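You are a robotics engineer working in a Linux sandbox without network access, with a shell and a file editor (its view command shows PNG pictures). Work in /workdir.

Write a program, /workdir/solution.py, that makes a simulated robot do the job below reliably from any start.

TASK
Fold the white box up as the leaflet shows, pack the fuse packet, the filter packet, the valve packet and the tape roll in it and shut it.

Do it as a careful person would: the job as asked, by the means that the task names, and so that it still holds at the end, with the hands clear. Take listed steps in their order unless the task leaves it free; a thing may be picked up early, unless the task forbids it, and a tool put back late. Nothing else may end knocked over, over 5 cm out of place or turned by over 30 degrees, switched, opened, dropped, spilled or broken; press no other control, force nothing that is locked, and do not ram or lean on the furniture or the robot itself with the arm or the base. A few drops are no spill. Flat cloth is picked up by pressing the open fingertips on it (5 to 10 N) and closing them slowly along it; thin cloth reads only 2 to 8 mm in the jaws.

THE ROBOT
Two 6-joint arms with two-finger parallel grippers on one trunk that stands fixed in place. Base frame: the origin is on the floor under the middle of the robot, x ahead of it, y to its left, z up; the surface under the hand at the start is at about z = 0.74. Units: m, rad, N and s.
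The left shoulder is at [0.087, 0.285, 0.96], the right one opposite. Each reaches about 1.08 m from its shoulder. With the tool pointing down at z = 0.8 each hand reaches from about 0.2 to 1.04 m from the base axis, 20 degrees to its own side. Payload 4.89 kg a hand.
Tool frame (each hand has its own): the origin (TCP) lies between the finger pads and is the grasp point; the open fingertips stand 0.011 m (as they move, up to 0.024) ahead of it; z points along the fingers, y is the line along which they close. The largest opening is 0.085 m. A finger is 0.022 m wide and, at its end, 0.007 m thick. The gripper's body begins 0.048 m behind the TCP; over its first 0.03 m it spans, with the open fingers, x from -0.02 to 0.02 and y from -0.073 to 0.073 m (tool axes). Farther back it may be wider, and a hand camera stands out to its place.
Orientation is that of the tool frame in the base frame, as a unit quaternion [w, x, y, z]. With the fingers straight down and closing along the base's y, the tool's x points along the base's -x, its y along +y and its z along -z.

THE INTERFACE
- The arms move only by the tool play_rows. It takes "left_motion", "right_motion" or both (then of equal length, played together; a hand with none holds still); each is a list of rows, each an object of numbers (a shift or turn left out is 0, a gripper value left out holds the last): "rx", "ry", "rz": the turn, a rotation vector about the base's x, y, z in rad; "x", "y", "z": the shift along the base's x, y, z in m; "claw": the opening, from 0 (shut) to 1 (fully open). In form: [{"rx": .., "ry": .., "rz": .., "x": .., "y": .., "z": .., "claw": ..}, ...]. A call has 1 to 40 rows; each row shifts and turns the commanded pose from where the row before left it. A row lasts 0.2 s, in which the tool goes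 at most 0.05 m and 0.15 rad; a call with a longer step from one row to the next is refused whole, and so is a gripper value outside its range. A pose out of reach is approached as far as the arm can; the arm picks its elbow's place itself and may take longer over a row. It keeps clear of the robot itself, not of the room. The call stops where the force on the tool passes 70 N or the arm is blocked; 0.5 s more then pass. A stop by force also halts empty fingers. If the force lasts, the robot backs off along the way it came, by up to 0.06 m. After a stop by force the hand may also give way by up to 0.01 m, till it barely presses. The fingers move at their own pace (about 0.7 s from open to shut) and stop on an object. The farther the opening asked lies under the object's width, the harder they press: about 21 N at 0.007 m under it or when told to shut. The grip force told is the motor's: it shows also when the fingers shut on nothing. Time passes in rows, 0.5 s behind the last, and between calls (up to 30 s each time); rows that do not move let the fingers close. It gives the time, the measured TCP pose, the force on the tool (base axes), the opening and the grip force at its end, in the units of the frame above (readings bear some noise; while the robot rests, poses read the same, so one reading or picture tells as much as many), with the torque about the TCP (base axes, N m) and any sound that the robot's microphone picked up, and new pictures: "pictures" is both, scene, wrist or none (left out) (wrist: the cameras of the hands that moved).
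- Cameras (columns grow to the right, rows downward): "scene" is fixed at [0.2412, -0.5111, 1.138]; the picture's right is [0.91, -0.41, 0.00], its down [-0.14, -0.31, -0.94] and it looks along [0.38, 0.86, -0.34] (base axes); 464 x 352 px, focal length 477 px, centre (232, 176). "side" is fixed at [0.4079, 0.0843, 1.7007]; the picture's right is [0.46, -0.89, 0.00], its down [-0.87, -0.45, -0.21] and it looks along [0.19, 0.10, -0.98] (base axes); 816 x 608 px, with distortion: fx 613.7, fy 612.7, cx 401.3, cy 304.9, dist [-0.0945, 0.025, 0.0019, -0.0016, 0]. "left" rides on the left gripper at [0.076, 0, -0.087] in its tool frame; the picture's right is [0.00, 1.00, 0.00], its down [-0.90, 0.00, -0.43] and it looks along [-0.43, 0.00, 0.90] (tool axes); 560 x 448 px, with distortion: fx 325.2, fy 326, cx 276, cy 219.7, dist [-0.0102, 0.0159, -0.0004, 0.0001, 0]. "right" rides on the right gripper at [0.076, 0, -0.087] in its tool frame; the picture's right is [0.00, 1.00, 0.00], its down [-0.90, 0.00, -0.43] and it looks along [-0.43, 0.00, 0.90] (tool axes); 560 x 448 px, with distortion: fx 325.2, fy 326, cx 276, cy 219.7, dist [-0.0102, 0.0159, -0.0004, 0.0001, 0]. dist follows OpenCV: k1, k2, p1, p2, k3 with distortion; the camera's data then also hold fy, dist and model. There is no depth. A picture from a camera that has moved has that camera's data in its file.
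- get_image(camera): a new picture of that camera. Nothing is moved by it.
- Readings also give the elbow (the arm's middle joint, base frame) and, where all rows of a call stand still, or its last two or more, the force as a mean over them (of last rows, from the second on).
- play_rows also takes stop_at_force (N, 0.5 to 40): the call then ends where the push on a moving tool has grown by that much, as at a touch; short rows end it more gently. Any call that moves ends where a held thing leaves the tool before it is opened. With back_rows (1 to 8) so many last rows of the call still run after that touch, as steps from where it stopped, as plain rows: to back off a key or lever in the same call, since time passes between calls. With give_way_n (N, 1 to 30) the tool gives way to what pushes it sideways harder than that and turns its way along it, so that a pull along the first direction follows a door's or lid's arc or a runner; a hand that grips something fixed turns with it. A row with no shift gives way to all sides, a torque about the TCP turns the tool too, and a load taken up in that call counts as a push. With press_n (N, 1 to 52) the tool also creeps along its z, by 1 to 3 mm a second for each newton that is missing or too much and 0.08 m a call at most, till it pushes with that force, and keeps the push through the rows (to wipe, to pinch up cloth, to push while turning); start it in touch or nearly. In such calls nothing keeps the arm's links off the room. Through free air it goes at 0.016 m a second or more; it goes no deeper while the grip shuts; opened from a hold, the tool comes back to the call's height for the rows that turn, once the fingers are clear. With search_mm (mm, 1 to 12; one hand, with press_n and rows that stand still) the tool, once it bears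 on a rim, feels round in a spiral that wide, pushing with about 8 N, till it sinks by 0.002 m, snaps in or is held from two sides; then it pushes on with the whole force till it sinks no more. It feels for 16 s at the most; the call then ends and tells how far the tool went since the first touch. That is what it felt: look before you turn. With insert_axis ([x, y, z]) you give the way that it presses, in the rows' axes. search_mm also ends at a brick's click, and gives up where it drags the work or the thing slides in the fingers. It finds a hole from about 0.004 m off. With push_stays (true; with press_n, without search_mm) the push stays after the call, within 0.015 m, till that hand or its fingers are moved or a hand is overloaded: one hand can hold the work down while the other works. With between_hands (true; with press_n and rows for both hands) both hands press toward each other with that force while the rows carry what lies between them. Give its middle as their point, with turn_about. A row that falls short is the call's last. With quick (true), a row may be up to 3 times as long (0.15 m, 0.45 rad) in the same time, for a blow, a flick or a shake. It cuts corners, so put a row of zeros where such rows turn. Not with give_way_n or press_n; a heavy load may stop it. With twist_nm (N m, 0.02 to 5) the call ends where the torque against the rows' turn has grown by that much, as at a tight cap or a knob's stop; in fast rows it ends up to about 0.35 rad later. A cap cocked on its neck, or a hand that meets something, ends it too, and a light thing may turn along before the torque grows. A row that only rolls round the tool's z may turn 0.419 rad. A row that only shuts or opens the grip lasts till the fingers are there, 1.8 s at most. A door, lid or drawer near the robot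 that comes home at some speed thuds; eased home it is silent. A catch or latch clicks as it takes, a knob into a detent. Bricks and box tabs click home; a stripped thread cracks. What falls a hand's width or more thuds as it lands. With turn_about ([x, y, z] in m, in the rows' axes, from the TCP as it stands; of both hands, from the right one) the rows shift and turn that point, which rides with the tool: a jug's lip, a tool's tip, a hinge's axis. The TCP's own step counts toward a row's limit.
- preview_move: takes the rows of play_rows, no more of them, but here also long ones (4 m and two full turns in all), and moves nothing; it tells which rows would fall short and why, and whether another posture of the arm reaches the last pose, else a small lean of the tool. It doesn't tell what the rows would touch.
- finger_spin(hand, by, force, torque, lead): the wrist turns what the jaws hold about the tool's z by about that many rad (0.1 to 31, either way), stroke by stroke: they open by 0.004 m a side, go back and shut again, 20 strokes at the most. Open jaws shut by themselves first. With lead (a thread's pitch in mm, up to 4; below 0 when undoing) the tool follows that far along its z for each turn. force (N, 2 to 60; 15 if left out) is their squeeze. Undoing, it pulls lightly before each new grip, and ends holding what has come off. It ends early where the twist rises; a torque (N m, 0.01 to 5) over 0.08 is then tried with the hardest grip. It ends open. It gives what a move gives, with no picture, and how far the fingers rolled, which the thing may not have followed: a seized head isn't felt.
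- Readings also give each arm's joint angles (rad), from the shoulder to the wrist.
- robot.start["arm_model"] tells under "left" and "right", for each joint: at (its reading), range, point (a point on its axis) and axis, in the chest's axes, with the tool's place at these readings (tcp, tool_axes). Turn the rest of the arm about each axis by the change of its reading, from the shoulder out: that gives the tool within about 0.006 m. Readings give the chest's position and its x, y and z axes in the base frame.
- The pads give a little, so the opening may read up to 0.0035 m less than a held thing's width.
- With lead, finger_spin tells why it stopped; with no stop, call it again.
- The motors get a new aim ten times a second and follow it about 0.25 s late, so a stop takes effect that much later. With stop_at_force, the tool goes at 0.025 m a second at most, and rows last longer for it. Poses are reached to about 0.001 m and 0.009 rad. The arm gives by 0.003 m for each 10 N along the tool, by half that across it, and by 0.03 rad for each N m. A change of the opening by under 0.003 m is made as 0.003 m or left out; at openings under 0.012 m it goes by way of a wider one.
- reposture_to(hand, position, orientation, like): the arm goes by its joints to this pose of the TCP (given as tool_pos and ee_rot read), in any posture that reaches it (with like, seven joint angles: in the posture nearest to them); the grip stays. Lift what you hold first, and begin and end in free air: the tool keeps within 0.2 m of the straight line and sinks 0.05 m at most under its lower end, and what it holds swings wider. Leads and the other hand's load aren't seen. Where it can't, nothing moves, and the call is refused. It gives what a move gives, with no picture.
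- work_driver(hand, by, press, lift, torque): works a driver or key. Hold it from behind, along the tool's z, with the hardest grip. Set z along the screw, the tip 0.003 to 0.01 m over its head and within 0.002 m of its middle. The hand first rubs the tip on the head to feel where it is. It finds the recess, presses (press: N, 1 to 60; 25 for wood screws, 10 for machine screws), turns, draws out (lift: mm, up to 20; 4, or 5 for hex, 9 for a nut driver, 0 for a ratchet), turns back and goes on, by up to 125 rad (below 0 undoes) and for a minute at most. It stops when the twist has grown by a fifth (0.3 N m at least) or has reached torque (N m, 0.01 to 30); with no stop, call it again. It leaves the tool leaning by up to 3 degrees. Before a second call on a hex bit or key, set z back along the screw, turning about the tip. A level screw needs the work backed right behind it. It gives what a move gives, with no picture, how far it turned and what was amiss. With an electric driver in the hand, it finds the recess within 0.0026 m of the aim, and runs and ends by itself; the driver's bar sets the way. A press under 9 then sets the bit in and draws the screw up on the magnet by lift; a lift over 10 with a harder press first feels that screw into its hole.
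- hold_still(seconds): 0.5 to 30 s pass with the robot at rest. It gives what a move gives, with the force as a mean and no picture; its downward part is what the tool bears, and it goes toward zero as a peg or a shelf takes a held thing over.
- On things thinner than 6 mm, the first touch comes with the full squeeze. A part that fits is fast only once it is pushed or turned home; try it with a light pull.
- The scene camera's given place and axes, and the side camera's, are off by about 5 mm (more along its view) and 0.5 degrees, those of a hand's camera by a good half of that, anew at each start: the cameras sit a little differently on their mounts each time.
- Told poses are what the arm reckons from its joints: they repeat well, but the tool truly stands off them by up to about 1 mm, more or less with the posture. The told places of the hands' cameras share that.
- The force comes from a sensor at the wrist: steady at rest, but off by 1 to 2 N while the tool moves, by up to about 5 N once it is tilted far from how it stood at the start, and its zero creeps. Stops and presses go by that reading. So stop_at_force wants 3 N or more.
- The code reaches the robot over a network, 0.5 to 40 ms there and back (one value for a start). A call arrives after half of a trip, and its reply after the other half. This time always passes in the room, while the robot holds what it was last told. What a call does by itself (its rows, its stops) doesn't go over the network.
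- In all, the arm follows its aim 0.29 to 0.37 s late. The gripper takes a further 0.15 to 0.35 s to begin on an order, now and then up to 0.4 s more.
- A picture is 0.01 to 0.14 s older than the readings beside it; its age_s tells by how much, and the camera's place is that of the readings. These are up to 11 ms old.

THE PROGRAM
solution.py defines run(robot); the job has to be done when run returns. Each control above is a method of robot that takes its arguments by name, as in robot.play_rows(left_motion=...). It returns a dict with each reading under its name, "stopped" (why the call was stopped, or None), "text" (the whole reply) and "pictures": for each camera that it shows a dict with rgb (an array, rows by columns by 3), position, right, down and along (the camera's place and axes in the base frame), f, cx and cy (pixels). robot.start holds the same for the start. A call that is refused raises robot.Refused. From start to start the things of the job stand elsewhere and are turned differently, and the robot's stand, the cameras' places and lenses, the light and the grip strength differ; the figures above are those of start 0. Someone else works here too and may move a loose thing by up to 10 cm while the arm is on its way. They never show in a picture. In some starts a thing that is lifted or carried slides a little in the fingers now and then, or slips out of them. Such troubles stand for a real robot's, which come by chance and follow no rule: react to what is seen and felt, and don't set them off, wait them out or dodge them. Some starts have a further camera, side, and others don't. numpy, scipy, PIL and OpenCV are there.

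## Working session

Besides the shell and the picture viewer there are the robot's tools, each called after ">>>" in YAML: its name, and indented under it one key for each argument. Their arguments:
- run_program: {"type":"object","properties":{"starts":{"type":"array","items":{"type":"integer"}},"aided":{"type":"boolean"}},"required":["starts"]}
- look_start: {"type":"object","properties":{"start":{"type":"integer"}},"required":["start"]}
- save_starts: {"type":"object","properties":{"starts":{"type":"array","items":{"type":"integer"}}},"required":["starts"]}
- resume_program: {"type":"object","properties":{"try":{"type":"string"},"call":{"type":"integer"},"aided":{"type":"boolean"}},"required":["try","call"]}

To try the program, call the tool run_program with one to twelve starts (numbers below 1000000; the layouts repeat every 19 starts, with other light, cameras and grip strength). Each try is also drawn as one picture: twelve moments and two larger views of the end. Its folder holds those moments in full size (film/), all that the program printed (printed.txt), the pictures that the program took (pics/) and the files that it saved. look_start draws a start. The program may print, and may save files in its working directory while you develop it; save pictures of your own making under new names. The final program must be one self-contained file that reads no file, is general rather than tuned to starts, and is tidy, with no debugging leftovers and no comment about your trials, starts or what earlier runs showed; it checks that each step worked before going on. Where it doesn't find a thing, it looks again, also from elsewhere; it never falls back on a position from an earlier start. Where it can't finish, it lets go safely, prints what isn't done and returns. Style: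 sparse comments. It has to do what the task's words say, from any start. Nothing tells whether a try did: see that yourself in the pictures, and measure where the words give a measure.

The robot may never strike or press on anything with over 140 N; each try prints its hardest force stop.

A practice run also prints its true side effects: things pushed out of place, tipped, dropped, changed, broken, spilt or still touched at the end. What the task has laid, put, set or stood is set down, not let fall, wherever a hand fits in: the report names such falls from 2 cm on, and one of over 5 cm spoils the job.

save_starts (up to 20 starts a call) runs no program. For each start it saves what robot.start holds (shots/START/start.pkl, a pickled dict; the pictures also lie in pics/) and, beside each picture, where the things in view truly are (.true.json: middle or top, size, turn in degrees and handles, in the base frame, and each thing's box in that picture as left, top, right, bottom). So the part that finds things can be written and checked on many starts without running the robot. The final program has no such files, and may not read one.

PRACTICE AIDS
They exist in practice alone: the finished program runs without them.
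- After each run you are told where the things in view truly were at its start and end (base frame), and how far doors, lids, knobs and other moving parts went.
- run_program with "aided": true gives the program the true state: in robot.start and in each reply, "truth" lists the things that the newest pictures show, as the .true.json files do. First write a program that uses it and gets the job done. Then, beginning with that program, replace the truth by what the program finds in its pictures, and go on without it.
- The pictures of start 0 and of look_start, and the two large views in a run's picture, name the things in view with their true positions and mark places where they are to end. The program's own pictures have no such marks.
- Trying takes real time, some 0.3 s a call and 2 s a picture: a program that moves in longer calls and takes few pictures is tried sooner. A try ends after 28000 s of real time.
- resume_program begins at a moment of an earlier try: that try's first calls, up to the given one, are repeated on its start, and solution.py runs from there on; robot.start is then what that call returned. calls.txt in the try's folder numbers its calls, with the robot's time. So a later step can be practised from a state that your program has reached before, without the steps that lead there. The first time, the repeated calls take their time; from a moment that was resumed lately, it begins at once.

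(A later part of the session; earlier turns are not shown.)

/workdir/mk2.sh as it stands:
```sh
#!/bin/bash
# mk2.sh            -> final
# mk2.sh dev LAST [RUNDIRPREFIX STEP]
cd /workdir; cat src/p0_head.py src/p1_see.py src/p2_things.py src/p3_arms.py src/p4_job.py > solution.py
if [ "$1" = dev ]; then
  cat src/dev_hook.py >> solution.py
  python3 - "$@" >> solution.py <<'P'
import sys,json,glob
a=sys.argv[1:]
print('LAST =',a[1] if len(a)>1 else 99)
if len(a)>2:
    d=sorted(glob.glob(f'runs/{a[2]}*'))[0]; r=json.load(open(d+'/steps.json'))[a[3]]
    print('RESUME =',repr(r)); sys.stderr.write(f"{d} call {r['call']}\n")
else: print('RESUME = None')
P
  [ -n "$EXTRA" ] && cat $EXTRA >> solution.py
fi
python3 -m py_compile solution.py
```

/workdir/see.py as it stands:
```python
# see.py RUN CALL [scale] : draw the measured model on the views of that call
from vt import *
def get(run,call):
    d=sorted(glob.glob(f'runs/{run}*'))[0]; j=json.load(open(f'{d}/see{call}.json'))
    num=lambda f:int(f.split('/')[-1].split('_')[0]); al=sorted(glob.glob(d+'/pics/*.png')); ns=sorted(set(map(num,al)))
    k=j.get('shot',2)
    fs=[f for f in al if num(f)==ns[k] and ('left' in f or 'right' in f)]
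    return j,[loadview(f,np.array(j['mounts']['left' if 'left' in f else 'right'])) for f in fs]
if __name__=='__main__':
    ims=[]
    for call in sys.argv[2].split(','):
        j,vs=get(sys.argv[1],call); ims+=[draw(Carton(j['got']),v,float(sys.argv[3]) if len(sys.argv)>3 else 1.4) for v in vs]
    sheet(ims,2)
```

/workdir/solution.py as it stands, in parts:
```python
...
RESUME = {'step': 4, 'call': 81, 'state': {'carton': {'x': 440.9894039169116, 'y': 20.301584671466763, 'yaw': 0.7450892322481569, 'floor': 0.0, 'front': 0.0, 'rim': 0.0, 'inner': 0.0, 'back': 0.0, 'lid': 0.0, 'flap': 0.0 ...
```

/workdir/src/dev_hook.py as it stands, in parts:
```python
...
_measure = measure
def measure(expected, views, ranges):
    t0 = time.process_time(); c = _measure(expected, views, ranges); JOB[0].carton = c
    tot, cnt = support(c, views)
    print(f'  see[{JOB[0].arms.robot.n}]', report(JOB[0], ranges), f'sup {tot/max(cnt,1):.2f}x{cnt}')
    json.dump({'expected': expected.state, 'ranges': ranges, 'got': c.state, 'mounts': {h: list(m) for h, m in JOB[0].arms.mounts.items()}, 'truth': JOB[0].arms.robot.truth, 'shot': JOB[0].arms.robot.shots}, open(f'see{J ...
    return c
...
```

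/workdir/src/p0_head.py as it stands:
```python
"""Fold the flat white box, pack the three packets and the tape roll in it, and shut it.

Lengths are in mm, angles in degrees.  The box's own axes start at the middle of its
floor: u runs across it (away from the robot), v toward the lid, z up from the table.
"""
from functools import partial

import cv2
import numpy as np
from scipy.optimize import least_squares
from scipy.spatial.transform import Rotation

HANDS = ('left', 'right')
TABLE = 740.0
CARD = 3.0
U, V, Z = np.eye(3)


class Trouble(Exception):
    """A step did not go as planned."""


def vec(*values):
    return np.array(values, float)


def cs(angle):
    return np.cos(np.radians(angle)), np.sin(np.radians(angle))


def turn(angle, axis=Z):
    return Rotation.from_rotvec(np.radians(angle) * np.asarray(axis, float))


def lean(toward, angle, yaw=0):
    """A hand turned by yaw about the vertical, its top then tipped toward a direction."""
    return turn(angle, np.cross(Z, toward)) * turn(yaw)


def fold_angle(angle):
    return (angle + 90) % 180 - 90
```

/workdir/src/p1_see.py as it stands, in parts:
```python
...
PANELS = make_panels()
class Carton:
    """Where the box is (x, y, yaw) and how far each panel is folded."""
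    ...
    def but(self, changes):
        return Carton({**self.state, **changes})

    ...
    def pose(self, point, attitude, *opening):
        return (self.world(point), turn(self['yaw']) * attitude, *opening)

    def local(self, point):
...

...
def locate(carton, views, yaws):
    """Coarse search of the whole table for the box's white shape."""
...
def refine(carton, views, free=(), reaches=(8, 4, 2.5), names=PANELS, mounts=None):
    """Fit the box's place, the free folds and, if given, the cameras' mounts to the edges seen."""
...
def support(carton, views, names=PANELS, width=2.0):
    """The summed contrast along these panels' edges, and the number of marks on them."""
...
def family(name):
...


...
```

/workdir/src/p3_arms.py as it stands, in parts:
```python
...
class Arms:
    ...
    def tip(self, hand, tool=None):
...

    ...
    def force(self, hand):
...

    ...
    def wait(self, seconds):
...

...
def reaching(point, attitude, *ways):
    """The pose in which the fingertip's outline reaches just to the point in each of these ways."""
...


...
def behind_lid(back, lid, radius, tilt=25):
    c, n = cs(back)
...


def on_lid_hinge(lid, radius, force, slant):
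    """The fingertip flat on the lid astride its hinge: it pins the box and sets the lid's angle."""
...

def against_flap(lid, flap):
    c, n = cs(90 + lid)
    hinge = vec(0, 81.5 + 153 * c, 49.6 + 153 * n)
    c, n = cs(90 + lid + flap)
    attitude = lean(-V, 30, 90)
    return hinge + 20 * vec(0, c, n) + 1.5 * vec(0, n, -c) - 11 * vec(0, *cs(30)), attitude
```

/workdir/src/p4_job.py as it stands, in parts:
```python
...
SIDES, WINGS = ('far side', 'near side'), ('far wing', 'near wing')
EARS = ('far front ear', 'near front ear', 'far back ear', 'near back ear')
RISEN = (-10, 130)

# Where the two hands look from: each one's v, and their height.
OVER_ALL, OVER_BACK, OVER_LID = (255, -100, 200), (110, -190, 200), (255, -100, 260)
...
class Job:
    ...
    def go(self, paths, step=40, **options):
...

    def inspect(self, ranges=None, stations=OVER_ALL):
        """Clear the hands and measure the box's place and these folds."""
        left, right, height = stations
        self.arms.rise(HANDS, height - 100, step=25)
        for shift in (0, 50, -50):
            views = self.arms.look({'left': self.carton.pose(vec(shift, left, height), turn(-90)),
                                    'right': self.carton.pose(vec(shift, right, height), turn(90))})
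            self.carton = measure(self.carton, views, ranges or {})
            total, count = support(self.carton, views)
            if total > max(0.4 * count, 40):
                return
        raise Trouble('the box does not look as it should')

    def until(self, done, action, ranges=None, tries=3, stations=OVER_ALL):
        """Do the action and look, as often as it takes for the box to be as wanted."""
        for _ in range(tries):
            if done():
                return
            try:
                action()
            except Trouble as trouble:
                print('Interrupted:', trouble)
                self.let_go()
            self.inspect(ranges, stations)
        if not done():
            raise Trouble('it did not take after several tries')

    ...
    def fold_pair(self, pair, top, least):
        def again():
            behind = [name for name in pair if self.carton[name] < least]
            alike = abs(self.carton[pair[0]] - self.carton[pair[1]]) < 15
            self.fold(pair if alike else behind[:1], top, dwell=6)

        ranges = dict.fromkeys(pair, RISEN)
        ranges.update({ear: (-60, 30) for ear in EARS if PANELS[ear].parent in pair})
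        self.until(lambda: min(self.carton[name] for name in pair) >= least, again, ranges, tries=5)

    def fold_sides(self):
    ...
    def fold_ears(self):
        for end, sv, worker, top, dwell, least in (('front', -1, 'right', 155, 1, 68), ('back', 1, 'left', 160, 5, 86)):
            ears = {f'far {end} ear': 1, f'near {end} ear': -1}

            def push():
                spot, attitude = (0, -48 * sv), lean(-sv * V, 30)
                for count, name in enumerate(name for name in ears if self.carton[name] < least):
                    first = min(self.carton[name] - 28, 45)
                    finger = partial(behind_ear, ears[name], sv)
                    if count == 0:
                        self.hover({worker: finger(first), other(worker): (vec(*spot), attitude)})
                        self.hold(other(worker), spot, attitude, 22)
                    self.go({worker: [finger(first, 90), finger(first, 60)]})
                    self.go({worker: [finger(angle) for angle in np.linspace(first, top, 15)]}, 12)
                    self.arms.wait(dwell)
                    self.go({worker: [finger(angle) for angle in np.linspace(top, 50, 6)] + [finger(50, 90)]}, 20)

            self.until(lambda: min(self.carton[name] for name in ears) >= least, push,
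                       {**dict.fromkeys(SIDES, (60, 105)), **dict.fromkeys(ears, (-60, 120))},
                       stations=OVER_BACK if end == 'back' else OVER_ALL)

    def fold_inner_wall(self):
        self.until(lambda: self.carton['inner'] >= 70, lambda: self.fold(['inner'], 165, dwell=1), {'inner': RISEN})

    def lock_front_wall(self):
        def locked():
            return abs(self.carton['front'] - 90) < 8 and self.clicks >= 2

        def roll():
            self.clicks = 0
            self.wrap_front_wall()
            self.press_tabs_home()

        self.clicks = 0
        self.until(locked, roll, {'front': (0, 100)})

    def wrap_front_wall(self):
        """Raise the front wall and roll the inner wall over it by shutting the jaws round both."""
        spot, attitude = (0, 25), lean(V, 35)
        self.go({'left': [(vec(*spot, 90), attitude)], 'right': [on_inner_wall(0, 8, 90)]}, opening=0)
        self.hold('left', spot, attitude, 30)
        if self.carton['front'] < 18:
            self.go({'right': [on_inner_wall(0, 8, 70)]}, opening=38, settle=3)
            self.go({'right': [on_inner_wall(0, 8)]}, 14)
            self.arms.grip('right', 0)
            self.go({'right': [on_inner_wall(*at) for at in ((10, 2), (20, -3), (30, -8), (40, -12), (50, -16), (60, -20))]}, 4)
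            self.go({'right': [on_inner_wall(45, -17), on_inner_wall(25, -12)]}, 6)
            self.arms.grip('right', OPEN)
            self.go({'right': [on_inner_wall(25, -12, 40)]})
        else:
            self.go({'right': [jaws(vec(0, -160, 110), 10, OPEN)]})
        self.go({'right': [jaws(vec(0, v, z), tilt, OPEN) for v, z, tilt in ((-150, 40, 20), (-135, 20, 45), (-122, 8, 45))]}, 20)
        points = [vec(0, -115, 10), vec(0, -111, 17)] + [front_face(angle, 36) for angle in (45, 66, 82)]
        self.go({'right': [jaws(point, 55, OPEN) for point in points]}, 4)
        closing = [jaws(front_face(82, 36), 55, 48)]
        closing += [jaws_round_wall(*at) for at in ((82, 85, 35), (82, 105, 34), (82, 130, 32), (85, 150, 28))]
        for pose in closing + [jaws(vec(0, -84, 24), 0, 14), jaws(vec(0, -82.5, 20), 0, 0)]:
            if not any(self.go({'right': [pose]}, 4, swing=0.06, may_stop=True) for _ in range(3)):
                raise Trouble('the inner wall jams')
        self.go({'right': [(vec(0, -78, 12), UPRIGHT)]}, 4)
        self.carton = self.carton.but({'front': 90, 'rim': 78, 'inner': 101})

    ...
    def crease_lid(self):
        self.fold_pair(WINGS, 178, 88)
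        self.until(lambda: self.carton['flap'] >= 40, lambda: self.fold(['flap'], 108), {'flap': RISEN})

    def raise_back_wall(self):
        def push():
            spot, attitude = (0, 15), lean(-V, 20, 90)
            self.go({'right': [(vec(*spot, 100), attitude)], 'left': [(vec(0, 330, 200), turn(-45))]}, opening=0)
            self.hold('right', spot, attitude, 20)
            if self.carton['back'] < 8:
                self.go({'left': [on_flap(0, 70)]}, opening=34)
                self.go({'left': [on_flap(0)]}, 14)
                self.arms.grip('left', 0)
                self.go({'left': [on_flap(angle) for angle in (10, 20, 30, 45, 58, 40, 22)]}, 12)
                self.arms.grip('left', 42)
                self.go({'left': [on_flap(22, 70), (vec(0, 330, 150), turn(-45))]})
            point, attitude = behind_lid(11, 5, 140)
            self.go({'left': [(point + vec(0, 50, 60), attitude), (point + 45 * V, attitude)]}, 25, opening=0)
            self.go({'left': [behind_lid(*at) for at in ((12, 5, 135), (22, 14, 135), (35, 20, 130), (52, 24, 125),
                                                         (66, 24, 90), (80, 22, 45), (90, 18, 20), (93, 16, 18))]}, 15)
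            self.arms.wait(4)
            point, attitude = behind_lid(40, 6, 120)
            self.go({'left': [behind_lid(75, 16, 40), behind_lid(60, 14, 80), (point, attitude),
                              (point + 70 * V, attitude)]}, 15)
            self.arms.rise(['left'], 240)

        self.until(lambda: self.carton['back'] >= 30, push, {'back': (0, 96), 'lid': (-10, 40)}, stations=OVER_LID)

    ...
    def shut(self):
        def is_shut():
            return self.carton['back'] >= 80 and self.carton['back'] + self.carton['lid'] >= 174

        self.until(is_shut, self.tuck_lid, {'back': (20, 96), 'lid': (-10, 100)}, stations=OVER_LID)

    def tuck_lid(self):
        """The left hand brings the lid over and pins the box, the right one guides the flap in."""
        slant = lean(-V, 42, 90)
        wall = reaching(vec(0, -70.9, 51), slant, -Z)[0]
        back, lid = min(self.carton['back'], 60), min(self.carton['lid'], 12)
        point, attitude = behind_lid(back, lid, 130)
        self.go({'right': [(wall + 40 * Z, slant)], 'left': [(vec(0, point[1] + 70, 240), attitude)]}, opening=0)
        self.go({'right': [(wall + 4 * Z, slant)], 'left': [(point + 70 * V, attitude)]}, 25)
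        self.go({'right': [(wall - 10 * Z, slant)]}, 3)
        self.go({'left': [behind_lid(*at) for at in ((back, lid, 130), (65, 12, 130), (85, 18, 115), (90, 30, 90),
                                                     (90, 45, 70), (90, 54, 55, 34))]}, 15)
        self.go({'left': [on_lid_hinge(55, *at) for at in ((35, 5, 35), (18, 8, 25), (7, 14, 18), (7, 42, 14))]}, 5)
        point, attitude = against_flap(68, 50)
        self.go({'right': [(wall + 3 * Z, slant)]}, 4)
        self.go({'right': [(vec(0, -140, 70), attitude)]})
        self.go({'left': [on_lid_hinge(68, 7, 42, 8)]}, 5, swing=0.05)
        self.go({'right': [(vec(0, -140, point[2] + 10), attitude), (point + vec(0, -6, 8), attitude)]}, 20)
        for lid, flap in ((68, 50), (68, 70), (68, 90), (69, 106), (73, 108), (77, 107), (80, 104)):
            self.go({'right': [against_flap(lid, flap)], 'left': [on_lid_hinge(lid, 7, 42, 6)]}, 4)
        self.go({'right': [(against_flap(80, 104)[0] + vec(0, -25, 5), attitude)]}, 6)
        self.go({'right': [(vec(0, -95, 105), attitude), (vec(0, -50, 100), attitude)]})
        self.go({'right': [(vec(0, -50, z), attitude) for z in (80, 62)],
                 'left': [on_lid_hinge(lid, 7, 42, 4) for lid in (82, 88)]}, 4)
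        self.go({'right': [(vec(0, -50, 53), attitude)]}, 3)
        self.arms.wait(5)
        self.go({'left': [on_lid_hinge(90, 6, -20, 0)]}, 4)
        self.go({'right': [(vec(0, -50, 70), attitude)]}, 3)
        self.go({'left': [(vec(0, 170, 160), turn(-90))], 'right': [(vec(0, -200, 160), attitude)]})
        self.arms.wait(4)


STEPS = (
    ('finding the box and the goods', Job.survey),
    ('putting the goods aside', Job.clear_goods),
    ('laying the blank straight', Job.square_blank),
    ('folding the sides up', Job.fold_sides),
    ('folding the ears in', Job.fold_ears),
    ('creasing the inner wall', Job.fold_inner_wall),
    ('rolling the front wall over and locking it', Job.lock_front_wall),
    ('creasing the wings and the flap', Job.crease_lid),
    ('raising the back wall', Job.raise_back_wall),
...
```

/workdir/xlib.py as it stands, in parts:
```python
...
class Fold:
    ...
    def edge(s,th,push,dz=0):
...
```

```bash
cd /workdir && sed -n '/^277 /,/^283 /p' runs/047_start0/moves.txt | sed 's/  */ /g;s/tuck_lid shut//' | cut -c1-150; python3 - <<'E'
import cv2
a=[cv2.imread(f'runs/047_start0/film/{n}.png') for n in('10_617s','11_671s')]
print(a[0].shape); import numpy as np; cv2.imwrite('v/m.jpg',np.hstack(a))
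E
```

```text
277 642.2  L[ 0.1 256.6 240.2] F[-1.1 0.7 -0.9] o0.0 R[ -0.5 -70.6 99. ] F[0.8 0.2 2.8] o0.0
278 643.6  L[ 0.3 257.1 146.5] F[-1. 1. 0.1] o0.0 R[ -0.4 -70.7 62.7] F[0.6 0.5 3. ] o0.0
279 645.2  L[ -0.4 256.9 146.8] F[-1. 1. 0.] o0.0 R[ -0.5 -70.2 58.3] F[-5.3 1.4 35. ] o0.0
280 649.8  L[ 3.9 52.1 128. ] F[-2.7 5.5 1.6] o0.0 R[ 0.6 -72.2 58.8] F[-2.7 -1.4 10.4] o0.0 stopped in row 20 (left hand): the force on the tool pass
281 651.2 rise let_go L[ 3.7 51.7 127.7] F[-1.2 1.5 -1.2] o0.0 R[ 1. -71.2 98.3] F[0. 0.1 2.3] o0.0
282 652.4 rise inspect L[ 3.5 51.8 160. ] F[-1.1 1.2 -1.3] o0.0 R[ 1. -71.4 158.4] F[0. 0.3 2.6] o0.0
283 654.9 look inspect L[ -0.6 254.3 259.9] F[ 0.4 -0.3 0.1] o84.8 R[ 0.3 -98.3 258.4] F[0.2 0.4 0.5] o84.8
(400, 640, 3)
```

View /workdir/v/m.jpg

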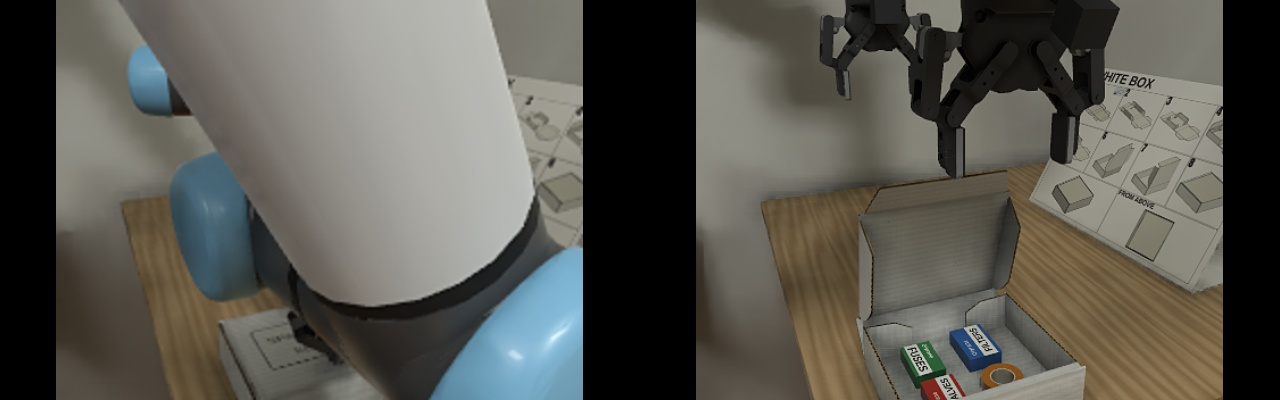

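```bash
cd /workdir && python3 - <<'E'
p='src/p1_see.py'; s=open(p).read()
a=s.index('def measure(')
s=s[:a]+'''def span(names, low, high):
    return [[{name: angle} for angle in range(low, high + 1, 2)] for name in names]


def measure(expected, views, searches):
    """Find the box again, then some of its folds: each search is a list of guesses at them."""
    free = [name for search in searches for name in search[0]]
    fixed = [name for name in PANELS if not any(name in family(each) for each in free)]
    places = expected, locate(expected, views, expected['yaw'] + np.arange(-30, 31, 3))
    carton = max((refine(place, views, names=fixed) for place in places), key=lambda c: support(c, views, fixed)[0])
    for index, search in enumerate(searches):
        later = [kin for each in searches[index + 1:] for name in each[0] for kin in family(name)]
        names = [kin for kin in family(next(iter(search[0]))) if kin not in later]

        def score(guess):
            total, count = support(carton.but(guess), views, names)
            return total - 0.2 * count

        carton = carton.but(max(search, key=score))
    return refine(carton, views, free, reaches=(4, 3, 2.5))


'''
open(p,'w').write(s)
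p='src/p4_job.py'; s=open(p).read()
s=s.replace("RISEN = (-10, 130)\n","""LOCKED = {'front': 89.5, 'rim': 78.5, 'inner': 100.5, **dict.fromkeys(SIDES, 91.5), **dict.fromkeys(EARS[:2], 89.5)}
LID_SEARCH = [[{'back': back, 'lid': lid} for back in (0, 15, 30, 40, 50, 60, 75, 89) for lid in range(-8, 101, 3)]]
""")
s=s.replace("def inspect(self, ranges=None,","def inspect(self, searches=(),").replace("views, ranges or {})","views, searches)")
s=s.replace("action, ranges=None,","action, searches,").replace("self.inspect(ranges, stations)","self.inspect(searches, stations)")
s=s.replace('''        ranges = dict.fromkeys(pair, RISEN)
        ranges.update({ear: (-60, 30) for ear in EARS if PANELS[ear].parent in pair})
        self.until(lambda: min(self.carton[name] for name in pair) >= least, again, ranges, tries=5)
''','''        searches = span(pair, -10, 130) + span([ear for ear in EARS if PANELS[ear].parent in pair], -60, 30)
        self.until(lambda: min(self.carton[name] for name in pair) >= least, again, searches, tries=5)
''')
s=s.replace("{**dict.fromkeys(SIDES, (60, 105)), **dict.fromkeys(ears, (-60, 120))},\n                       stations","span(SIDES, 60, 105) + span(ears, -60, 120), stations")
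s=s.replace("{'inner': RISEN}","span(['inner'], -10, 130)").replace("{'flap': RISEN}","span(['flap'], -10, 130)").replace("{'front': (0, 100)}","span(['front'], 0, 100)")
s=s.replace("{'back': (0, 96), 'lid': (-10, 40)}","LID_SEARCH").replace("{'back': (20, 96), 'lid': (-10, 100)}","LID_SEARCH")
s=s.replace("self.carton.but({'front': 90, 'rim': 78, 'inner': 101})","self.carton.but(LOCKED)")
a=s.index("    def tuck_lid"); b=s.index("STEPS = (")
s=s[:a]+'''    def tuck_lid(self):
        self.bring_lid_over()
        if self.guide_flap_in():
            self.press_lid_home()
        self.go({'left': [(vec(0, 190, 120), turn(-90))], 'right': [(vec(0, -200, 120), lean(-V, 30, 90))]}, 20)
        self.arms.wait(4)

    def bring_lid_over(self):
        """The right hand holds the box by its front wall till the left one pins it through the lid."""
        slant = lean(-V, 42, 90)
        wall = reaching(vec(0, -70.9, 51), slant, -Z)[0]
        back, lid = self.carton['back'], self.carton['lid']
        if lid < 25:
            path = [behind_lid(*at) for at in ((back, lid, 130), (65, 12, 130), (85, 18, 115), (90, 30, 90),
                                               (90, 45, 70), (90, 54, 55, 34))]
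            path += [on_lid_hinge(55, 35, 5, 35), on_lid_hinge(55, 20, 8, 25)]
        else:
            path = [behind_lid(angle, lid, 14, 34) for angle in np.linspace(back, 90, 4)]
        point, attitude = path[0]
        self.go({'right': [(wall + 40 * Z, slant)], 'left': [(vec(0, point[1] + 70, 240), attitude)]}, opening=0)
        self.go({'right': [(wall + 4 * Z, slant)], 'left': [(point + 70 * V, attitude)]}, 25)
        self.go({'right': [(wall - 10 * Z, slant)]}, 3)
        self.go({'left': path}, 10)
        self.go({'left': [on_lid_hinge(55, 12, 14, 18), on_lid_hinge(55, 12, 42, 14)]}, 5)
        self.go({'right': [(wall + 3 * Z, slant)]}, 4)
        self.go({'right': [(vec(0, -140, 70), lean(-V, 30, 90))]})
        self.go({'left': [on_lid_hinge(68, 12, 42, 8)]}, 5, swing=0.05)

    def guide_flap_in(self):
        """Bend the flap back past the wall's inner edge and lower the lid.  False if the flap is not felt."""
        def follow(*angles):
            self.go({'right': [against_flap(lid, flap) for lid, flap in angles],
                     'left': [on_lid_hinge(lid, 12, 42, 6) for lid, _ in angles]}, 3)

        first = min(self.carton['flap'], 50)
        point, attitude = against_flap(68, first)
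        self.go({'right': [(vec(0, -140, point[2] + 10), attitude), (point + vec(0, -6, 8), attitude)]}, 20, settle=2)
        free = self.arms.force('right')
        follow((68, first), (68, 70), (68, 90), (69, 106))
        felt = (free - self.arms.force('right')) @ turn(self.carton['yaw']).apply(V) > 3
        if felt:
            follow((73, 108), (77, 107), (80, 104))
        point = self.carton.local(self.arms.pose('right')[0])
        self.go({'right': [(point + vec(0, -25, 5), attitude), (vec(0, -140, point[2] + 5), attitude)]}, 8)
        return felt

    def press_lid_home(self):
        attitude = lean(-V, 30, 90)
        self.go({'right': [(vec(0, -110, 105), attitude), (vec(0, -50, 100), attitude)]})
        self.go({'right': [(vec(0, -50, z), attitude) for z in (80, 62)],
                 'left': [on_lid_hinge(lid, 12, 42, 4) for lid in (82, 88)]}, 4)
        self.go({'right': [(vec(0, -50, 53), attitude)]}, 3)
        self.arms.wait(5)
        self.go({'left': [on_lid_hinge(90, 10, -20, 0)]}, 4)
        self.go({'right': [(vec(0, -50, 75), attitude)]}, 3)


'''+s[b:]
open(p,'w').write(s)
p='src/dev_hook.py'; s=open(p).read()
s=s.replace("def measure(expected, views, ranges):\n    t0 = time.process_time(); c = _measure(expected, views, ranges);","def measure(expected, views, searches):\n    t0 = time.process_time(); c = _measure(expected, views, searches); ranges = [n for q in searches for n in q[0]];")
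open(p,'w').write(s)
E
cat > t6.py <<'E'
from see import *
exec([l for l in open('src/p4_job.py') if l.startswith('LID_SEARCH')][0])
L={'front': 89.5, 'rim': 78.5, 'inner': 100.5,'far side':91.5,'near side':91.5,'far front ear':89.5,'near front ear':89.5}
ims=[]
for call in (193,249,275,276,283):
    j,vs=get('047',call); e=Carton(j['expected']).but(L)
    if call>250: e=e.but({'flap':18})
    t=time.time(); c=measure(e,vs,LID_SEARCH); T=j['truth']
    print(call,'%.1fs'%(time.time()-t),np.array([c[k] for k in('x','y','yaw','back','lid')]),T['white box']['centre'],[T.get('white box '+k,{}).get('now') for k in('back wall','lid')],np.divide(*support(c,vs)))
E
python3 t6.py
```

```text
193 4.9s [439.82 -53.97   0.52  42.54   1.23] [0.44, -0.055, 0.741] [None, 2.7] 0.75393605
249 4.8s [440.08 -53.74   0.59  43.05   0.57] [0.44, -0.055, 0.741] [None, 2.7] 0.7538407
275 4.9s [440.05 -57.36  -0.03  49.88  51.53] [0.441, -0.059, 0.741] [None, 51.2] 0.76239264
276 3.9s [441.17 -57.68   0.33  49.49  51.94] [0.441, -0.059, 0.741] [None, 51.2] 0.87867004
283 4.8s [442.45 -61.61  -0.13  52.84  53.21] [0.443, -0.063, 0.741] [None, 53.4] 0.8084079
```

```bash
cd /workdir && cat > x.py <<'E'
RESUME['state']['carton'].update(LOCKED, x=440.1, y=-53.7, yaw=0.5, back=43, lid=1)
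E
EXTRA=x.py ./mk2.sh dev 99 047 10
```

```text
runs/047_start0 call 249
```

>>> resume_program:
  try: "runs/047_start0"
  call: 249
  aided: true

```text
start 0: the program ran to its end; ended at 700 s after 45 calls; force stops 0; side effects: spare filters was dropped, not set down; filter packet was let fall 9 cm into its place; picture: runs/048_start0/film.png
truly, at the start (base frame, m): white box middle [0.522, 0.152, 0.741], turned 6.0 degrees; fuse packet middle [0.692, 0.445, 0.748], turned 167.0 degrees; white box inside top [0.522, 0.154, 0.743], turned 6.0 degrees; filter packet middle [0.735, 0.221, 0.749], turned -12.0 degrees; valve packet middle [0.734, 0.082, 0.749], turned -7.0 degrees; tape roll middle [0.668, -0.051, 0.748], turned -104.0 degrees; white box inner wall middle [0.538, -0.007, 0.741], turned to 0.0 degrees (shut 90.0, open 0.0); white box wall top middle [0.535, 0.02, 0.741], turned to -0.0 degrees (shut 90.0, open 0.0); white box lid middle [0.502, 0.357, 0.741], turned to 0.0 degrees (shut 90.0, open 0.0); white box front wall middle [0.532, 0.047, 0.741], turned to -0.0 degrees (shut 90.0, open 0.0); white box lid flap middle [0.493, 0.453, 0.741], turned to 0.0 degrees (shut 90.0, open 0.0); white box right lid wing middle [0.607, 0.371, 0.741], turned to 0.0 degrees (shut 90.0, open 0.0); white box back wall middle [0.512, 0.257, 0.741], turned to -0.0 degrees (shut 90.0, open 0.0); white box left lid wing middle [0.397, 0.35, 0.741], turned to 0.0 degrees (shut 90.0, open 0.0); white box right front ear middle [0.647, 0.056, 0.741], turned to -0.0 degrees (shut 90.0, open 0.0); white box left front ear middle [0.417, 0.034, 0.741], turned to -0.0 degrees (shut 90.0, open 0.0)
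truly, at the end (base frame, m): white box middle [0.445, -0.072, 0.741], turned 0.0 degrees; fuse packet middle [0.409, -0.036, 0.751], turned -90.0 degrees; white box inside top [0.445, -0.071, 0.743], turned 0.0 degrees; filter packet middle [0.475, -0.037, 0.752], turned 74.0 degrees; valve packet middle [0.358, -0.272, 0.749], turned 0.0 degrees; tape roll middle [0.438, -0.27, 0.748], turned -104.0 degrees; white box lid flap middle [0.445, 0.008, 0.942], turned to 49.3 degrees (shut 90.0, open 0.0); white box lid middle [0.445, 0.032, 0.855], turned to 44.4 degrees (shut 90.0, open 0.0); white box wall top middle [0.445, -0.151, 0.79], turned to 78.8 degrees (shut 90.0, open 0.0); white box inner wall middle [0.445, -0.147, 0.767], turned to 100.2 degrees (shut 90.0, open 0.0); white box left lid wing middle [0.359, 0.013, 0.856], turned to 94.3 degrees (shut 90.0, open 0.0); white box front wall middle [0.445, -0.154, 0.766], turned to 89.5 degrees (shut 90.0, open 0.0); white box right lid wing middle [0.53, 0.013, 0.856], turned to 95.4 degrees (shut 90.0, open 0.0); white box left front ear middle [0.383, -0.151, 0.765], turned to 89.6 degrees (shut 90.0, open 0.0); white box right front ear middle [0.507, -0.151, 0.765], turned to 89.6 degrees (shut 90.0, open 0.0); white box left side middle [0.354, -0.072, 0.766], turned to 90.5 degrees (shut 90.0, open 0.0)
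truly, parts that move: white box inner wall turns from 90 (shut) to 0 (open) degrees: 0 at the start, 0 to 150.6 on the way, 100.2 at the end; white box wall top turns from 90 (shut) to 0 (open) degrees: -0 at the start, -0 to 80.8 on the way, 78.8 at the end; white box lid turns from 90 (shut) to 0 (open) degrees: 0 at the start, -0.2 to 78.6 on the way, 44.4 at the end; white box front wall turns from 90 (shut) to 0 (open) degrees: -0 at the start, -0 to 90.6 on the way, 89.5 at the end; white box lid flap turns from 90 (shut) to 0 (open) degrees: 0 at the start, 0 to 98 on the way, 49.3 at the end; white box right lid wing turns from 90 (shut) to 0 (open) degrees: 0 at the start, 0 to 161.6 on the way, 95.4 at the end; white box back wall turns from 90 (shut) to 0 (open) degrees: -0 at the start, -1 to 90.9 on the way, 51.3 at the end; white box left lid wing turns from 90 (shut) to 0 (open) degrees: 0 at the start, 0 to 159.9 on the way, 94.3 at the end
#10 shut [249] t=583
  see[264] (440.4,-60.1,0.1) true(442,-61,0) bac=51 lid=42/42 sup 0.77x289
  see[279] (442.6,-65.9,0.1) true(444,-67,0) bac=51 lid=43/43 sup 0.81x316
  see[294] (443.8,-71.3,0.2) true(445,-72,0) bac=52 lid=45/44 sup 0.79x292
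STOPPED it did not take after several tries
```

```bash
cd /workdir && sed -n '/^250 /,/^264 /p' runs/048_start0/moves.txt | sed 's/  */ /g;s/tuck_lid//' | cut -c1-150; ls runs/048_start0/film; grep -n "^21[0-6] " runs/047_start0/moves.txt | sed 's/  */ /g' | cut -c1-170
```

```text
250 585.2 bring_lid_over  L[ -0.8 298.3 240.3] F[-1. 0.5 -0.5] o0.0 R[ -0.5 -70.9 99.1] F[0.9 0.1 2.9] o0.0
251 587.0 bring_lid_over  L[ 0.1 298.1 114.2] F[-1.2 1.2 -0.1] o0.0 R[ -0.1 -70.8 61.9] F[0.8 1.4 3.4] o0.0
252 588.7 bring_lid_over  L[ -1.2 298.4 113.9] F[-1.2 0.3 -0.4] o0.0 R[ -0.5 -70.8 58.4] F[-5.3 1.4 35.4] o0.0
253 597.3 bring_lid_over  L[-0.5 65.3 61.8] F[-2. 2. 5.1] o0.0 R[ -0.1 -70.9 58.4] F[-4.5 1.4 35.6] o0.0
254 598.7 bring_lid_over  L[ 0.3 73. 55.3] F[-5.2 5. 31.2] o0.0 R[ 0. -70.9 58.4] F[-3.3 2. 34.9] o0.0
255 600.2 bring_lid_over  L[ 0.6 73.3 54.9] F[-5.7 5.6 31.1] o0.0 R[ -0.3 -70.7 60.8] F[0.5 1.1 2.8] o0.0
256 602.0 bring_lid_over  L[ 1.4 73.1 54.7] F[-4.8 5.1 30.4] o0.0 R[ 0.5 -139.6 69.2] F[0.2 0.3 1.7] o0.0
257 603.7 bring_lid_over  L[ 1.2 72.1 53.2] F[-1.4 4.8 27.1] o0.0 R[ 0.5 -139.6 69.2] F[0.5 0.2 2.2] o0.0
258 605.7 guide_flap_in  L[ 1.2 71.9 53.1] F[-1.4 3.6 27.1] o0.0 R[ 0.6 -94.3 100.8] F[0.9 0. 2.5] o0.0
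259 608.9 follow guide_flap_in L[ 1.6 71.3 52.6] F[-0.1 1.3 27. ] o0.0 R[ 1.1 -73.7 78.6] F[ 0.7 -0.8 2.7] o0.0
260 611.5 guide_flap_in  L[ 1.8 71.5 52.7] F[-2.6 3.5 28.5] o0.0 R[ 1.4 -139.2 83.8] F[1. 0. 2.] o0.0
261 613.6  shut L[ -0.2 189.1 120.2] F[ 0. -0.1 -0.3] o0.0 R[ 1.8 -199.8 118.7] F[0.7 1.1 1.8] o0.0
262 618.1 wait  L[ -0.1 189.3 119.9] F[ 0. -0.1 -0.5] o0.0 R[ 1.7 -199.6 118.6] F[0.2 0.3 1.8] o0.0
263 619.1 rise inspect L[ 0.2 189.1 159.6] F[ 0.9 -0.1 -0.3] o0.0 R[ 1.2 -199.7 158.9] F[0.6 0.4 1.5] o0.0
264 621.2 look inspect L[ -0.4 253.7 259.9] F[ 0. 0. -0.5] o85.1 R[ 1.8 -99.3 258.9] F[ 0. -1.2 0.1] o85.1
00_187s.png
01_208s.png
02_246s.png
03_275s.png
04_306s.png
05_340s.png
06_402s.png
07_448s.png
08_499s.png
09_554s.png
10_653s.png
11_700s.png
129:210 503.8 grip take L[ 10.2 383.8 329.3] F[ 0.2 -0.7 -0.5] o85.1 R[ 4.4 -292.8 4.2] F[ 0.4 -0.9 0.8] o39.6
130:211 505.0 rise set_down L[ 10.1 383.8 329.3] F[ 0.1 -0.5 -0.4] o85.1 R[ 4.4 -293.3 31.9] F[ 0.6 -0.1 -0.1] o39.6
131:212 509.6 set_down stow L[ 10.1 383.8 329.3] F[ 0.1 -0.4 -0.4] o85.1 R[32.8 35.3 63.8] F[ 0.4 -0.4 0.4] o28.4 stopped in row 20 (right hand): the held thing left the 
132:213 511.0 rise let_go L[ 10.2 383.8 329.2] F[ 0. -0.3 -0.5] o85.1 R[32.9 35.2 99.7] F[ 0.2 -0.9 0.9] o0.0
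133:214 514.6 look sight L[ 10.2 383.8 329.3] F[ 0.1 -0.3 -0.5] o85.1 R[32.7 35.4 99.6] F[ 0.6 -0.7 0.4] o85.1
134:215 518.3 look sight L[ 10.1 383.8 329.2] F[ 0.2 -0.2 -0.4] o85.1 R[ 35.4 -11.6 100. ] F[0.2 0.1 0.6] o85.1
135:216 523.6 take fetch L[ 10.1 383.8 329.3] F[ 0. -0.2 -0.4] o85.1 R[ 33.6 -13.5 67.6] F[0.6 0.1 0.3] o58.0
```

```bash
cd /workdir && cat > x.py <<'E'
RESUME['state']['carton'].update(LOCKED, x=440.1, y=-53.7, yaw=0.5, back=43, lid=1)
def sh(job, t=''):
    job.arms.robot.get_image(camera='side'); T = job.arms.robot.truth; a = job.arms; c = job.carton
    print(t, c.local(1000 * vec(*T['white box']['centre']))[:2] if 'white box' in T else '', [T.get('white box ' + k, {}).get('now') for k in ('back wall', 'lid', 'lid flap')], *[f"{c.local(a.tip(h))[1:]}{a.force(h)[1:]}" for h in HANDS])
def shut(self):
    self.bring_lid_over(); sh(self, 'over')
    point, attitude = against_flap(68, 49)
    self.go({'right': [(vec(0, -140, point[2] + 10), attitude), (point + vec(0, -6, 8), attitude)]}, 20, settle=2); sh(self, 'pre')
    for lid, flap in ((68, 49), (68, 60), (68, 70), (68, 80), (68, 90), (69, 106)):
        self.go({'right': [against_flap(lid, flap)], 'left': [on_lid_hinge(lid, 12, 42, 6)]}, 3); sh(self, flap)
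        if flap == 70: self.arms.robot.get_image(camera='right')
STEPS = STEPS[:10] + (('', shut),)
E
EXTRA=x.py ./mk2.sh dev 99 047 10
```

```text
runs/047_start0 call 249
```

>>> resume_program:
  try: "runs/047_start0"
  call: 249
  aided: true

```text
start 0: the program ran to its end; ended at 612 s after 24 calls; force stops 0; side effects: spares box lid is still touched; spares box flap is still touched; spare filters was dropped, not set down; filter packet was let fall 9 cm into its place; picture: runs/049_start0/film.png
truly, at the start (base frame, m): white box middle [0.522, 0.152, 0.741], turned 6.0 degrees; fuse packet middle [0.692, 0.445, 0.748], turned 167.0 degrees; white box inside top [0.522, 0.154, 0.743], turned 6.0 degrees; filter packet middle [0.735, 0.221, 0.749], turned -12.0 degrees; valve packet middle [0.734, 0.082, 0.749], turned -7.0 degrees; tape roll middle [0.668, -0.051, 0.748], turned -104.0 degrees; white box inner wall middle [0.538, -0.007, 0.741], turned to 0.0 degrees (shut 90.0, open 0.0); white box wall top middle [0.535, 0.02, 0.741], turned to -0.0 degrees (shut 90.0, open 0.0); white box lid middle [0.502, 0.357, 0.741], turned to 0.0 degrees (shut 90.0, open 0.0); white box front wall middle [0.532, 0.047, 0.741], turned to -0.0 degrees (shut 90.0, open 0.0); white box lid flap middle [0.493, 0.453, 0.741], turned to 0.0 degrees (shut 90.0, open 0.0); white box right lid wing middle [0.607, 0.371, 0.741], turned to 0.0 degrees (shut 90.0, open 0.0); white box back wall middle [0.512, 0.257, 0.741], turned to -0.0 degrees (shut 90.0, open 0.0); white box left lid wing middle [0.397, 0.35, 0.741], turned to 0.0 degrees (shut 90.0, open 0.0); white box right front ear middle [0.647, 0.056, 0.741], turned to -0.0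 degrees (shut 90.0, open 0.0); white box left front ear middle [0.417, 0.034, 0.741], turned to -0.0 degrees (shut 90.0, open 0.0)
truly, at the end (base frame, m): white box middle [0.441, -0.057, 0.741], turned 0.0 degrees; fuse packet middle [0.406, -0.021, 0.751], turned -90.0 degrees; white box inside top [0.441, -0.055, 0.743], turned 0.0 degrees; filter packet middle [0.472, -0.022, 0.752], turned 74.0 degrees; valve packet middle [0.358, -0.272, 0.749], turned 0.0 degrees; tape roll middle [0.438, -0.27, 0.748], turned -104.0 degrees; white box lid flap middle [0.441, -0.141, 0.806], turned to 49.7 degrees (shut 90.0, open 0.0); white box back wall middle [0.441, 0.025, 0.765], turned to 90.7 degrees (shut 90.0, open 0.0); white box wall top middle [0.441, -0.135, 0.79], turned to 78.9 degrees (shut 90.0, open 0.0); white box inner wall middle [0.441, -0.131, 0.767], turned to 100.1 degrees (shut 90.0, open 0.0); white box front wall middle [0.441, -0.139, 0.766], turned to 89.5 degrees (shut 90.0, open 0.0); white box lid middle [0.441, -0.051, 0.804], turned to 78.4 degrees (shut 90.0, open 0.0); white box left back ear middle [0.377, 0.019, 0.765], turned to 95.9 degrees (shut 90.0, open 0.0); white box right back ear middle [0.506, 0.019, 0.765], turned to 95.6 degrees (shut 90.0, open 0.0); white box left front ear middle [0.379, -0.135, 0.765], turned to 89.6 degrees (shut 90.0, open 0.0); white box right front ear middle [0.503, -0.135, 0.765], turned to 89.6 degrees (shut 90.0, open 0.0)
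truly, parts that move: white box inner wall turns from 90 (shut) to 0 (open) degrees: 0 at the start, 0 to 100.1 on the way, 100.1 at the end; white box wall top turns from 90 (shut) to 0 (open) degrees: -0 at the start, -0 to 78.9 on the way, 78.9 at the end; white box lid turns from 90 (shut) to 0 (open) degrees: 0 at the start, 0 to 78.4 on the way, 78.4 at the end; white box front wall turns from 90 (shut) to 0 (open) degrees: -0 at the start, -0 to 89.6 on the way, 89.5 at the end; white box lid flap turns from 90 (shut) to 0 (open) degrees: 0 at the start, 0 to 50.5 on the way, 49.7 at the end; white box right lid wing turns from 90 (shut) to 0 (open) degrees: 0 at the start, 0 to 95.4 on the way, 95.4 at the end; white box back wall turns from 90 (shut) to 0 (open) degrees: -0 at the start, -0 to 90.8 on the way, 90.7 at the end; white box left lid wing turns from 90 (shut) to 0 (open) degrees: 0 at the start, 0 to 94.4 on the way, 94.4 at the end
#10 shut [249] t=583
over [ 0.9 -2.3] [90.8, 68.2, 48.3] [72.2 52.9][ 5.7 27.3] [-139.7   70. ][0.1 1.8]
pre [ 0.9 -2.3] [90.8, 68.2, 48.3] [71.8 52.9][ 4.1 27.3] [-94.5 101.2][-0.3  1.7]
49 [ 0.9 -3.3] [90.8, 68.4, 48.4] [71.5 52.6][ 3.7 27.4] [-88.1  93.5][-0.2  2.5]
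60 [ 0.9 -3.3] [90.8, 69.6, 50.5] [71.4 52.8][ 3.5 27.6] [-86.8  89.9][-1.4  3. ]
70 [ 0.9 -3.3] [90.8, 71.7, 50.5] [71.3 52.7][ 3.6 27.6] [-84.6  86.9][-1.4  3. ]
80 [ 0.9 -3.3] [90.8, 73.4, 50.5] [71.2 52.5][ 3.1 26.9] [-82.  85.][-1.7  3.5]
90 [ 0.9 -3.3] [90.8, 75.4, 49.9] [71.2 52.5][ 2.6 27. ] [-78.6  83. ][-0.8  2.7]
106 [ 0.9 -3.3] [90.7, 78.4, 49.7] [71.2 52.6][ 2.1 28. ] [-73.7  78.7][-0.5  2.5]
DONE 612.0
```

```bash
cd /workdir && python3 - <<'E'
p='src/p3_arms.py'; s=open(p).read()
a=s.index('def against_flap')
s=s[:a]+'''def against_flap(lid, flap, radius=20, overlap=0):
    """The finger's corner on the outside of the flap, or so far past its edge."""
    c, n = cs(90 + lid)
    hinge = vec(0, 81.5 + 153 * c, 49.6 + 153 * n)
    c, n = cs(90 + lid + flap)
    attitude = lean(-V, 15, 90)
    return hinge + radius * vec(0, c, n) + 1.5 * vec(0, n, -c) - attitude.apply(vec(11, 0, overlap)), attitude


'''
open(p,'w').write(s)
E
cat > x.py <<'E'
RESUME['state']['carton'].update(LOCKED, x=440.1, y=-53.7, yaw=0.5, back=43, lid=1)
def sh(job, t=''):
    job.arms.robot.get_image(camera='side'); T = job.arms.robot.truth; a = job.arms; c = job.carton
    print(t, c.local(1000 * vec(*T['white box']['centre']))[:2] if 'white box' in T else '', [T.get('white box ' + k, {}).get('now') for k in ('back wall', 'lid', 'lid flap')], *[f"{c.local(a.tip(h))[1:]}{a.force(h)[1:]}" for h in HANDS])
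def shut(self):
    self.bring_lid_over(); sh(self, 'over')
    point, attitude = against_flap(68, 85, 41, 5)
    self.go({'right': [(point - 35 * V, attitude)]}, 20, settle=2); sh(self, 'pre')
    for dv in (20, 10, 0):
        self.go({'right': [(point - dv * V, attitude)]}, 3); sh(self, dv)
    for at in ((68, 85, 41), (68, 85, 30), (68, 86, 20), (69, 106), (73, 108), (77, 107), (80, 104)):
        self.go({'right': [against_flap(*at)], 'left': [on_lid_hinge(at[0], 12, 42, 6)]}, 3); sh(self, at)
    point = self.carton.local(self.arms.pose('right')[0])
    self.go({'right': [(point + vec(0, -25, 5), attitude), (vec(0, -140, point[2] + 5), attitude)]}, 8); sh(self, 'off')
    self.press_lid_home(); sh(self, 'home')
    self.go({'left': [(vec(0, 190, 120), turn(-90))], 'right': [(vec(0, -200, 120), lean(-V, 30, 90))]}, 20)
    self.arms.wait(20); self.inspect(LID_SEARCH, OVER_LID)
STEPS = STEPS[:10] + (('', shut),)
E
EXTRA=x.py ./mk2.sh dev 99 047 10
```

```text
runs/047_start0 call 249
```

>>> resume_program:
  try: "runs/047_start0"
  call: 249
  aided: true

```text
start 0: the program ran to its end; ended at 662 s after 44 calls; force stops 0; side effects: spare filters was dropped, not set down; filter packet was let fall 9 cm into its place; picture: runs/050_start0/film.png
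truly, at the start (base frame, m): white box middle [0.522, 0.152, 0.741], turned 6.0 degrees; fuse packet middle [0.692, 0.445, 0.748], turned 167.0 degrees; white box inside top [0.522, 0.154, 0.743], turned 6.0 degrees; filter packet middle [0.735, 0.221, 0.749], turned -12.0 degrees; valve packet middle [0.734, 0.082, 0.749], turned -7.0 degrees; tape roll middle [0.668, -0.051, 0.748], turned -104.0 degrees; white box inner wall middle [0.538, -0.007, 0.741], turned to 0.0 degrees (shut 90.0, open 0.0); white box wall top middle [0.535, 0.02, 0.741], turned to -0.0 degrees (shut 90.0, open 0.0); white box lid middle [0.502, 0.357, 0.741], turned to 0.0 degrees (shut 90.0, open 0.0); white box front wall middle [0.532, 0.047, 0.741], turned to -0.0 degrees (shut 90.0, open 0.0); white box lid flap middle [0.493, 0.453, 0.741], turned to 0.0 degrees (shut 90.0, open 0.0); white box right lid wing middle [0.607, 0.371, 0.741], turned to 0.0 degrees (shut 90.0, open 0.0); white box back wall middle [0.512, 0.257, 0.741], turned to -0.0 degrees (shut 90.0, open 0.0); white box left lid wing middle [0.397, 0.35, 0.741], turned to 0.0 degrees (shut 90.0, open 0.0); white box right front ear middle [0.647, 0.056, 0.741], turned to -0.0 degrees (shut 90.0, open 0.0); white box left front ear middle [0.417, 0.034, 0.741], turned to -0.0 degrees (shut 90.0, open 0.0)
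truly, at the end (base frame, m): white box inside top [0.44, -0.059, 0.743], turned 0.0 degrees; valve packet middle [0.358, -0.272, 0.749], turned 0.0 degrees; tape roll middle [0.438, -0.27, 0.748], turned -104.0 degrees; white box wall top middle [0.44, -0.139, 0.79], turned to 78.2 degrees (shut 90.0, open 0.0); white box lid middle [0.44, -0.053, 0.787], turned to 94.2 degrees (shut 90.0, open 0.0); white box inner wall middle [0.44, -0.135, 0.767], turned to 100.8 degrees (shut 90.0, open 0.0); white box front wall middle [0.44, -0.142, 0.766], turned to 89.5 degrees (shut 90.0, open 0.0); white box lid flap middle [0.44, -0.131, 0.765], turned to 85.6 degrees (shut 90.0, open 0.0); white box right lid wing middle [0.525, -0.056, 0.769], turned to 95.4 degrees (shut 90.0, open 0.0); white box left lid wing middle [0.354, -0.056, 0.769], turned to 94.3 degrees (shut 90.0, open 0.0); white box right side middle [0.531, -0.061, 0.766], turned to 90.5 degrees (shut 90.0, open 0.0); white box left side middle [0.349, -0.06, 0.766], turned to 90.5 degrees (shut 90.0, open 0.0); white box back wall middle [0.44, 0.022, 0.766], turned to 87.5 degrees (shut 90.0, open 0.0); heater bar middle [0.708, -0.21, 0.746], turned 0.0 degrees; drip tray middle [0.708, -0.255, 0.747], turned 0.0 degrees; oblong gasket middle [0.708, -0.315, 0.746], turned 0.0 degrees
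truly, parts that move: white box inner wall turns from 90 (shut) to 0 (open) degrees: 0 at the start, 0 to 100.8 on the way, 100.8 at the end; white box wall top turns from 90 (shut) to 0 (open) degrees: -0 at the start, -0 to 78.9 on the way, 78.2 at the end; white box lid turns from 90 (shut) to 0 (open) degrees: 0 at the start, 0 to 94.2 on the way, 94.2 at the end; white box front wall turns from 90 (shut) to 0 (open) degrees: -0 at the start, -0 to 89.6 on the way, 89.5 at the end; white box lid flap turns from 90 (shut) to 0 (open) degrees: 0 at the start, 0 to 114.6 on the way, 85.6 at the end; white box right lid wing turns from 90 (shut) to 0 (open) degrees: 0 at the start, 0 to 95.4 on the way, 95.4 at the end; white box back wall turns from 90 (shut) to 0 (open) degrees: -0 at the start, -0 to 90.8 on the way, 87.5 at the end; white box left lid wing turns from 90 (shut) to 0 (open) degrees: 0 at the start, 0 to 94.4 on the way, 94.3 at the end
#10 shut [249] t=583
over [ 0.9 -2.3] [90.8, 68.4, 48.3] [71.9 53. ][ 6.  27.8] [-139.9   69.7][0.  2.2]
pre [ 0.9 -2.3] [90.8, 68.5, 48.3] [71.6 53. ][ 4.7 27.3] [-124.2   63.2][-0.4  1.2]
20 [ 0.9 -2.3] [90.8, 68.5, 48.3] [71.2 52.8][ 3.5 27.2] [-109.    62.9][-0.7  0.9]
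10 [ 0.9 -3.3] [90.7, 66.0, 60.7] [71.3 53.2][ 5.1 27.4] [-100.    63.5][-3.2  1.4]
0 [ 0.9 -3.3] [90.8, 63.4, 77.9] [71.8 54.1][ 7.2 28.5] [-90.4  62.3][-4.9  0.9]
(68, 85, 41) [ 0.9 -3.3] [90.8, 62.1, 75.0] [71.9 54.5][ 7.3 30.6] [-91.   67.5][-4.1 -1.2]
(68, 85, 30) [ 0.9 -3.3] [90.7, 58.3, 77.3] [72.4 55.5][ 7.2 33.2] [-87.2  77.1][-5.  -1.8]
(68, 86, 20) [ 0.9 -3.3] [90.8, 54.5, 79.6] [72.6 56.5][ 9.1 35.3] [-82.5  86.5][-4.5 -1.3]
(69, 106) [ 1.9 -4.3] [90.8, 54.5, 92.0] [72.4 56.5][ 8.5 36.9] [-76.4  80.8][-4.8 -2.1]
(73, 108) [ 1.9 -4.3] [90.8, 57.9, 96.3] [71.9 56.1][11.6 36.5] [-77.1  70.4][-4.6 -1.9]
(77, 107) [ 1.9 -4.3] [90.8, 73.7, 114.6] [69.9 52.2][ 7.2 30. ] [-78.7  60. ][-4.1 -1.3]
(80, 104) [ 1.9 -4.3] [90.8, 77.3, 113.5] [69.5 51.7][ 7.4 29.3] [-80.1  52.4][-4.  1.]
off [ 1.9 -5.3] [90.8, 79.8, 96.6] [68.9 51.3][ 4.5 27.2] [-138.8   58.3][0.3 0.9]
home [-0.2 -7.3] [87.5, 94.2, 85.6] [71.  56.4][-0.2 -0.1] [-49.6  74.7][0.3 1.9]
  see[293] (439.4,-59.7,-0.0) true(440,-61,0) bac=89/88 lid=89/94 fla=49/86 sup 0.82x390
DONE 662.1
```

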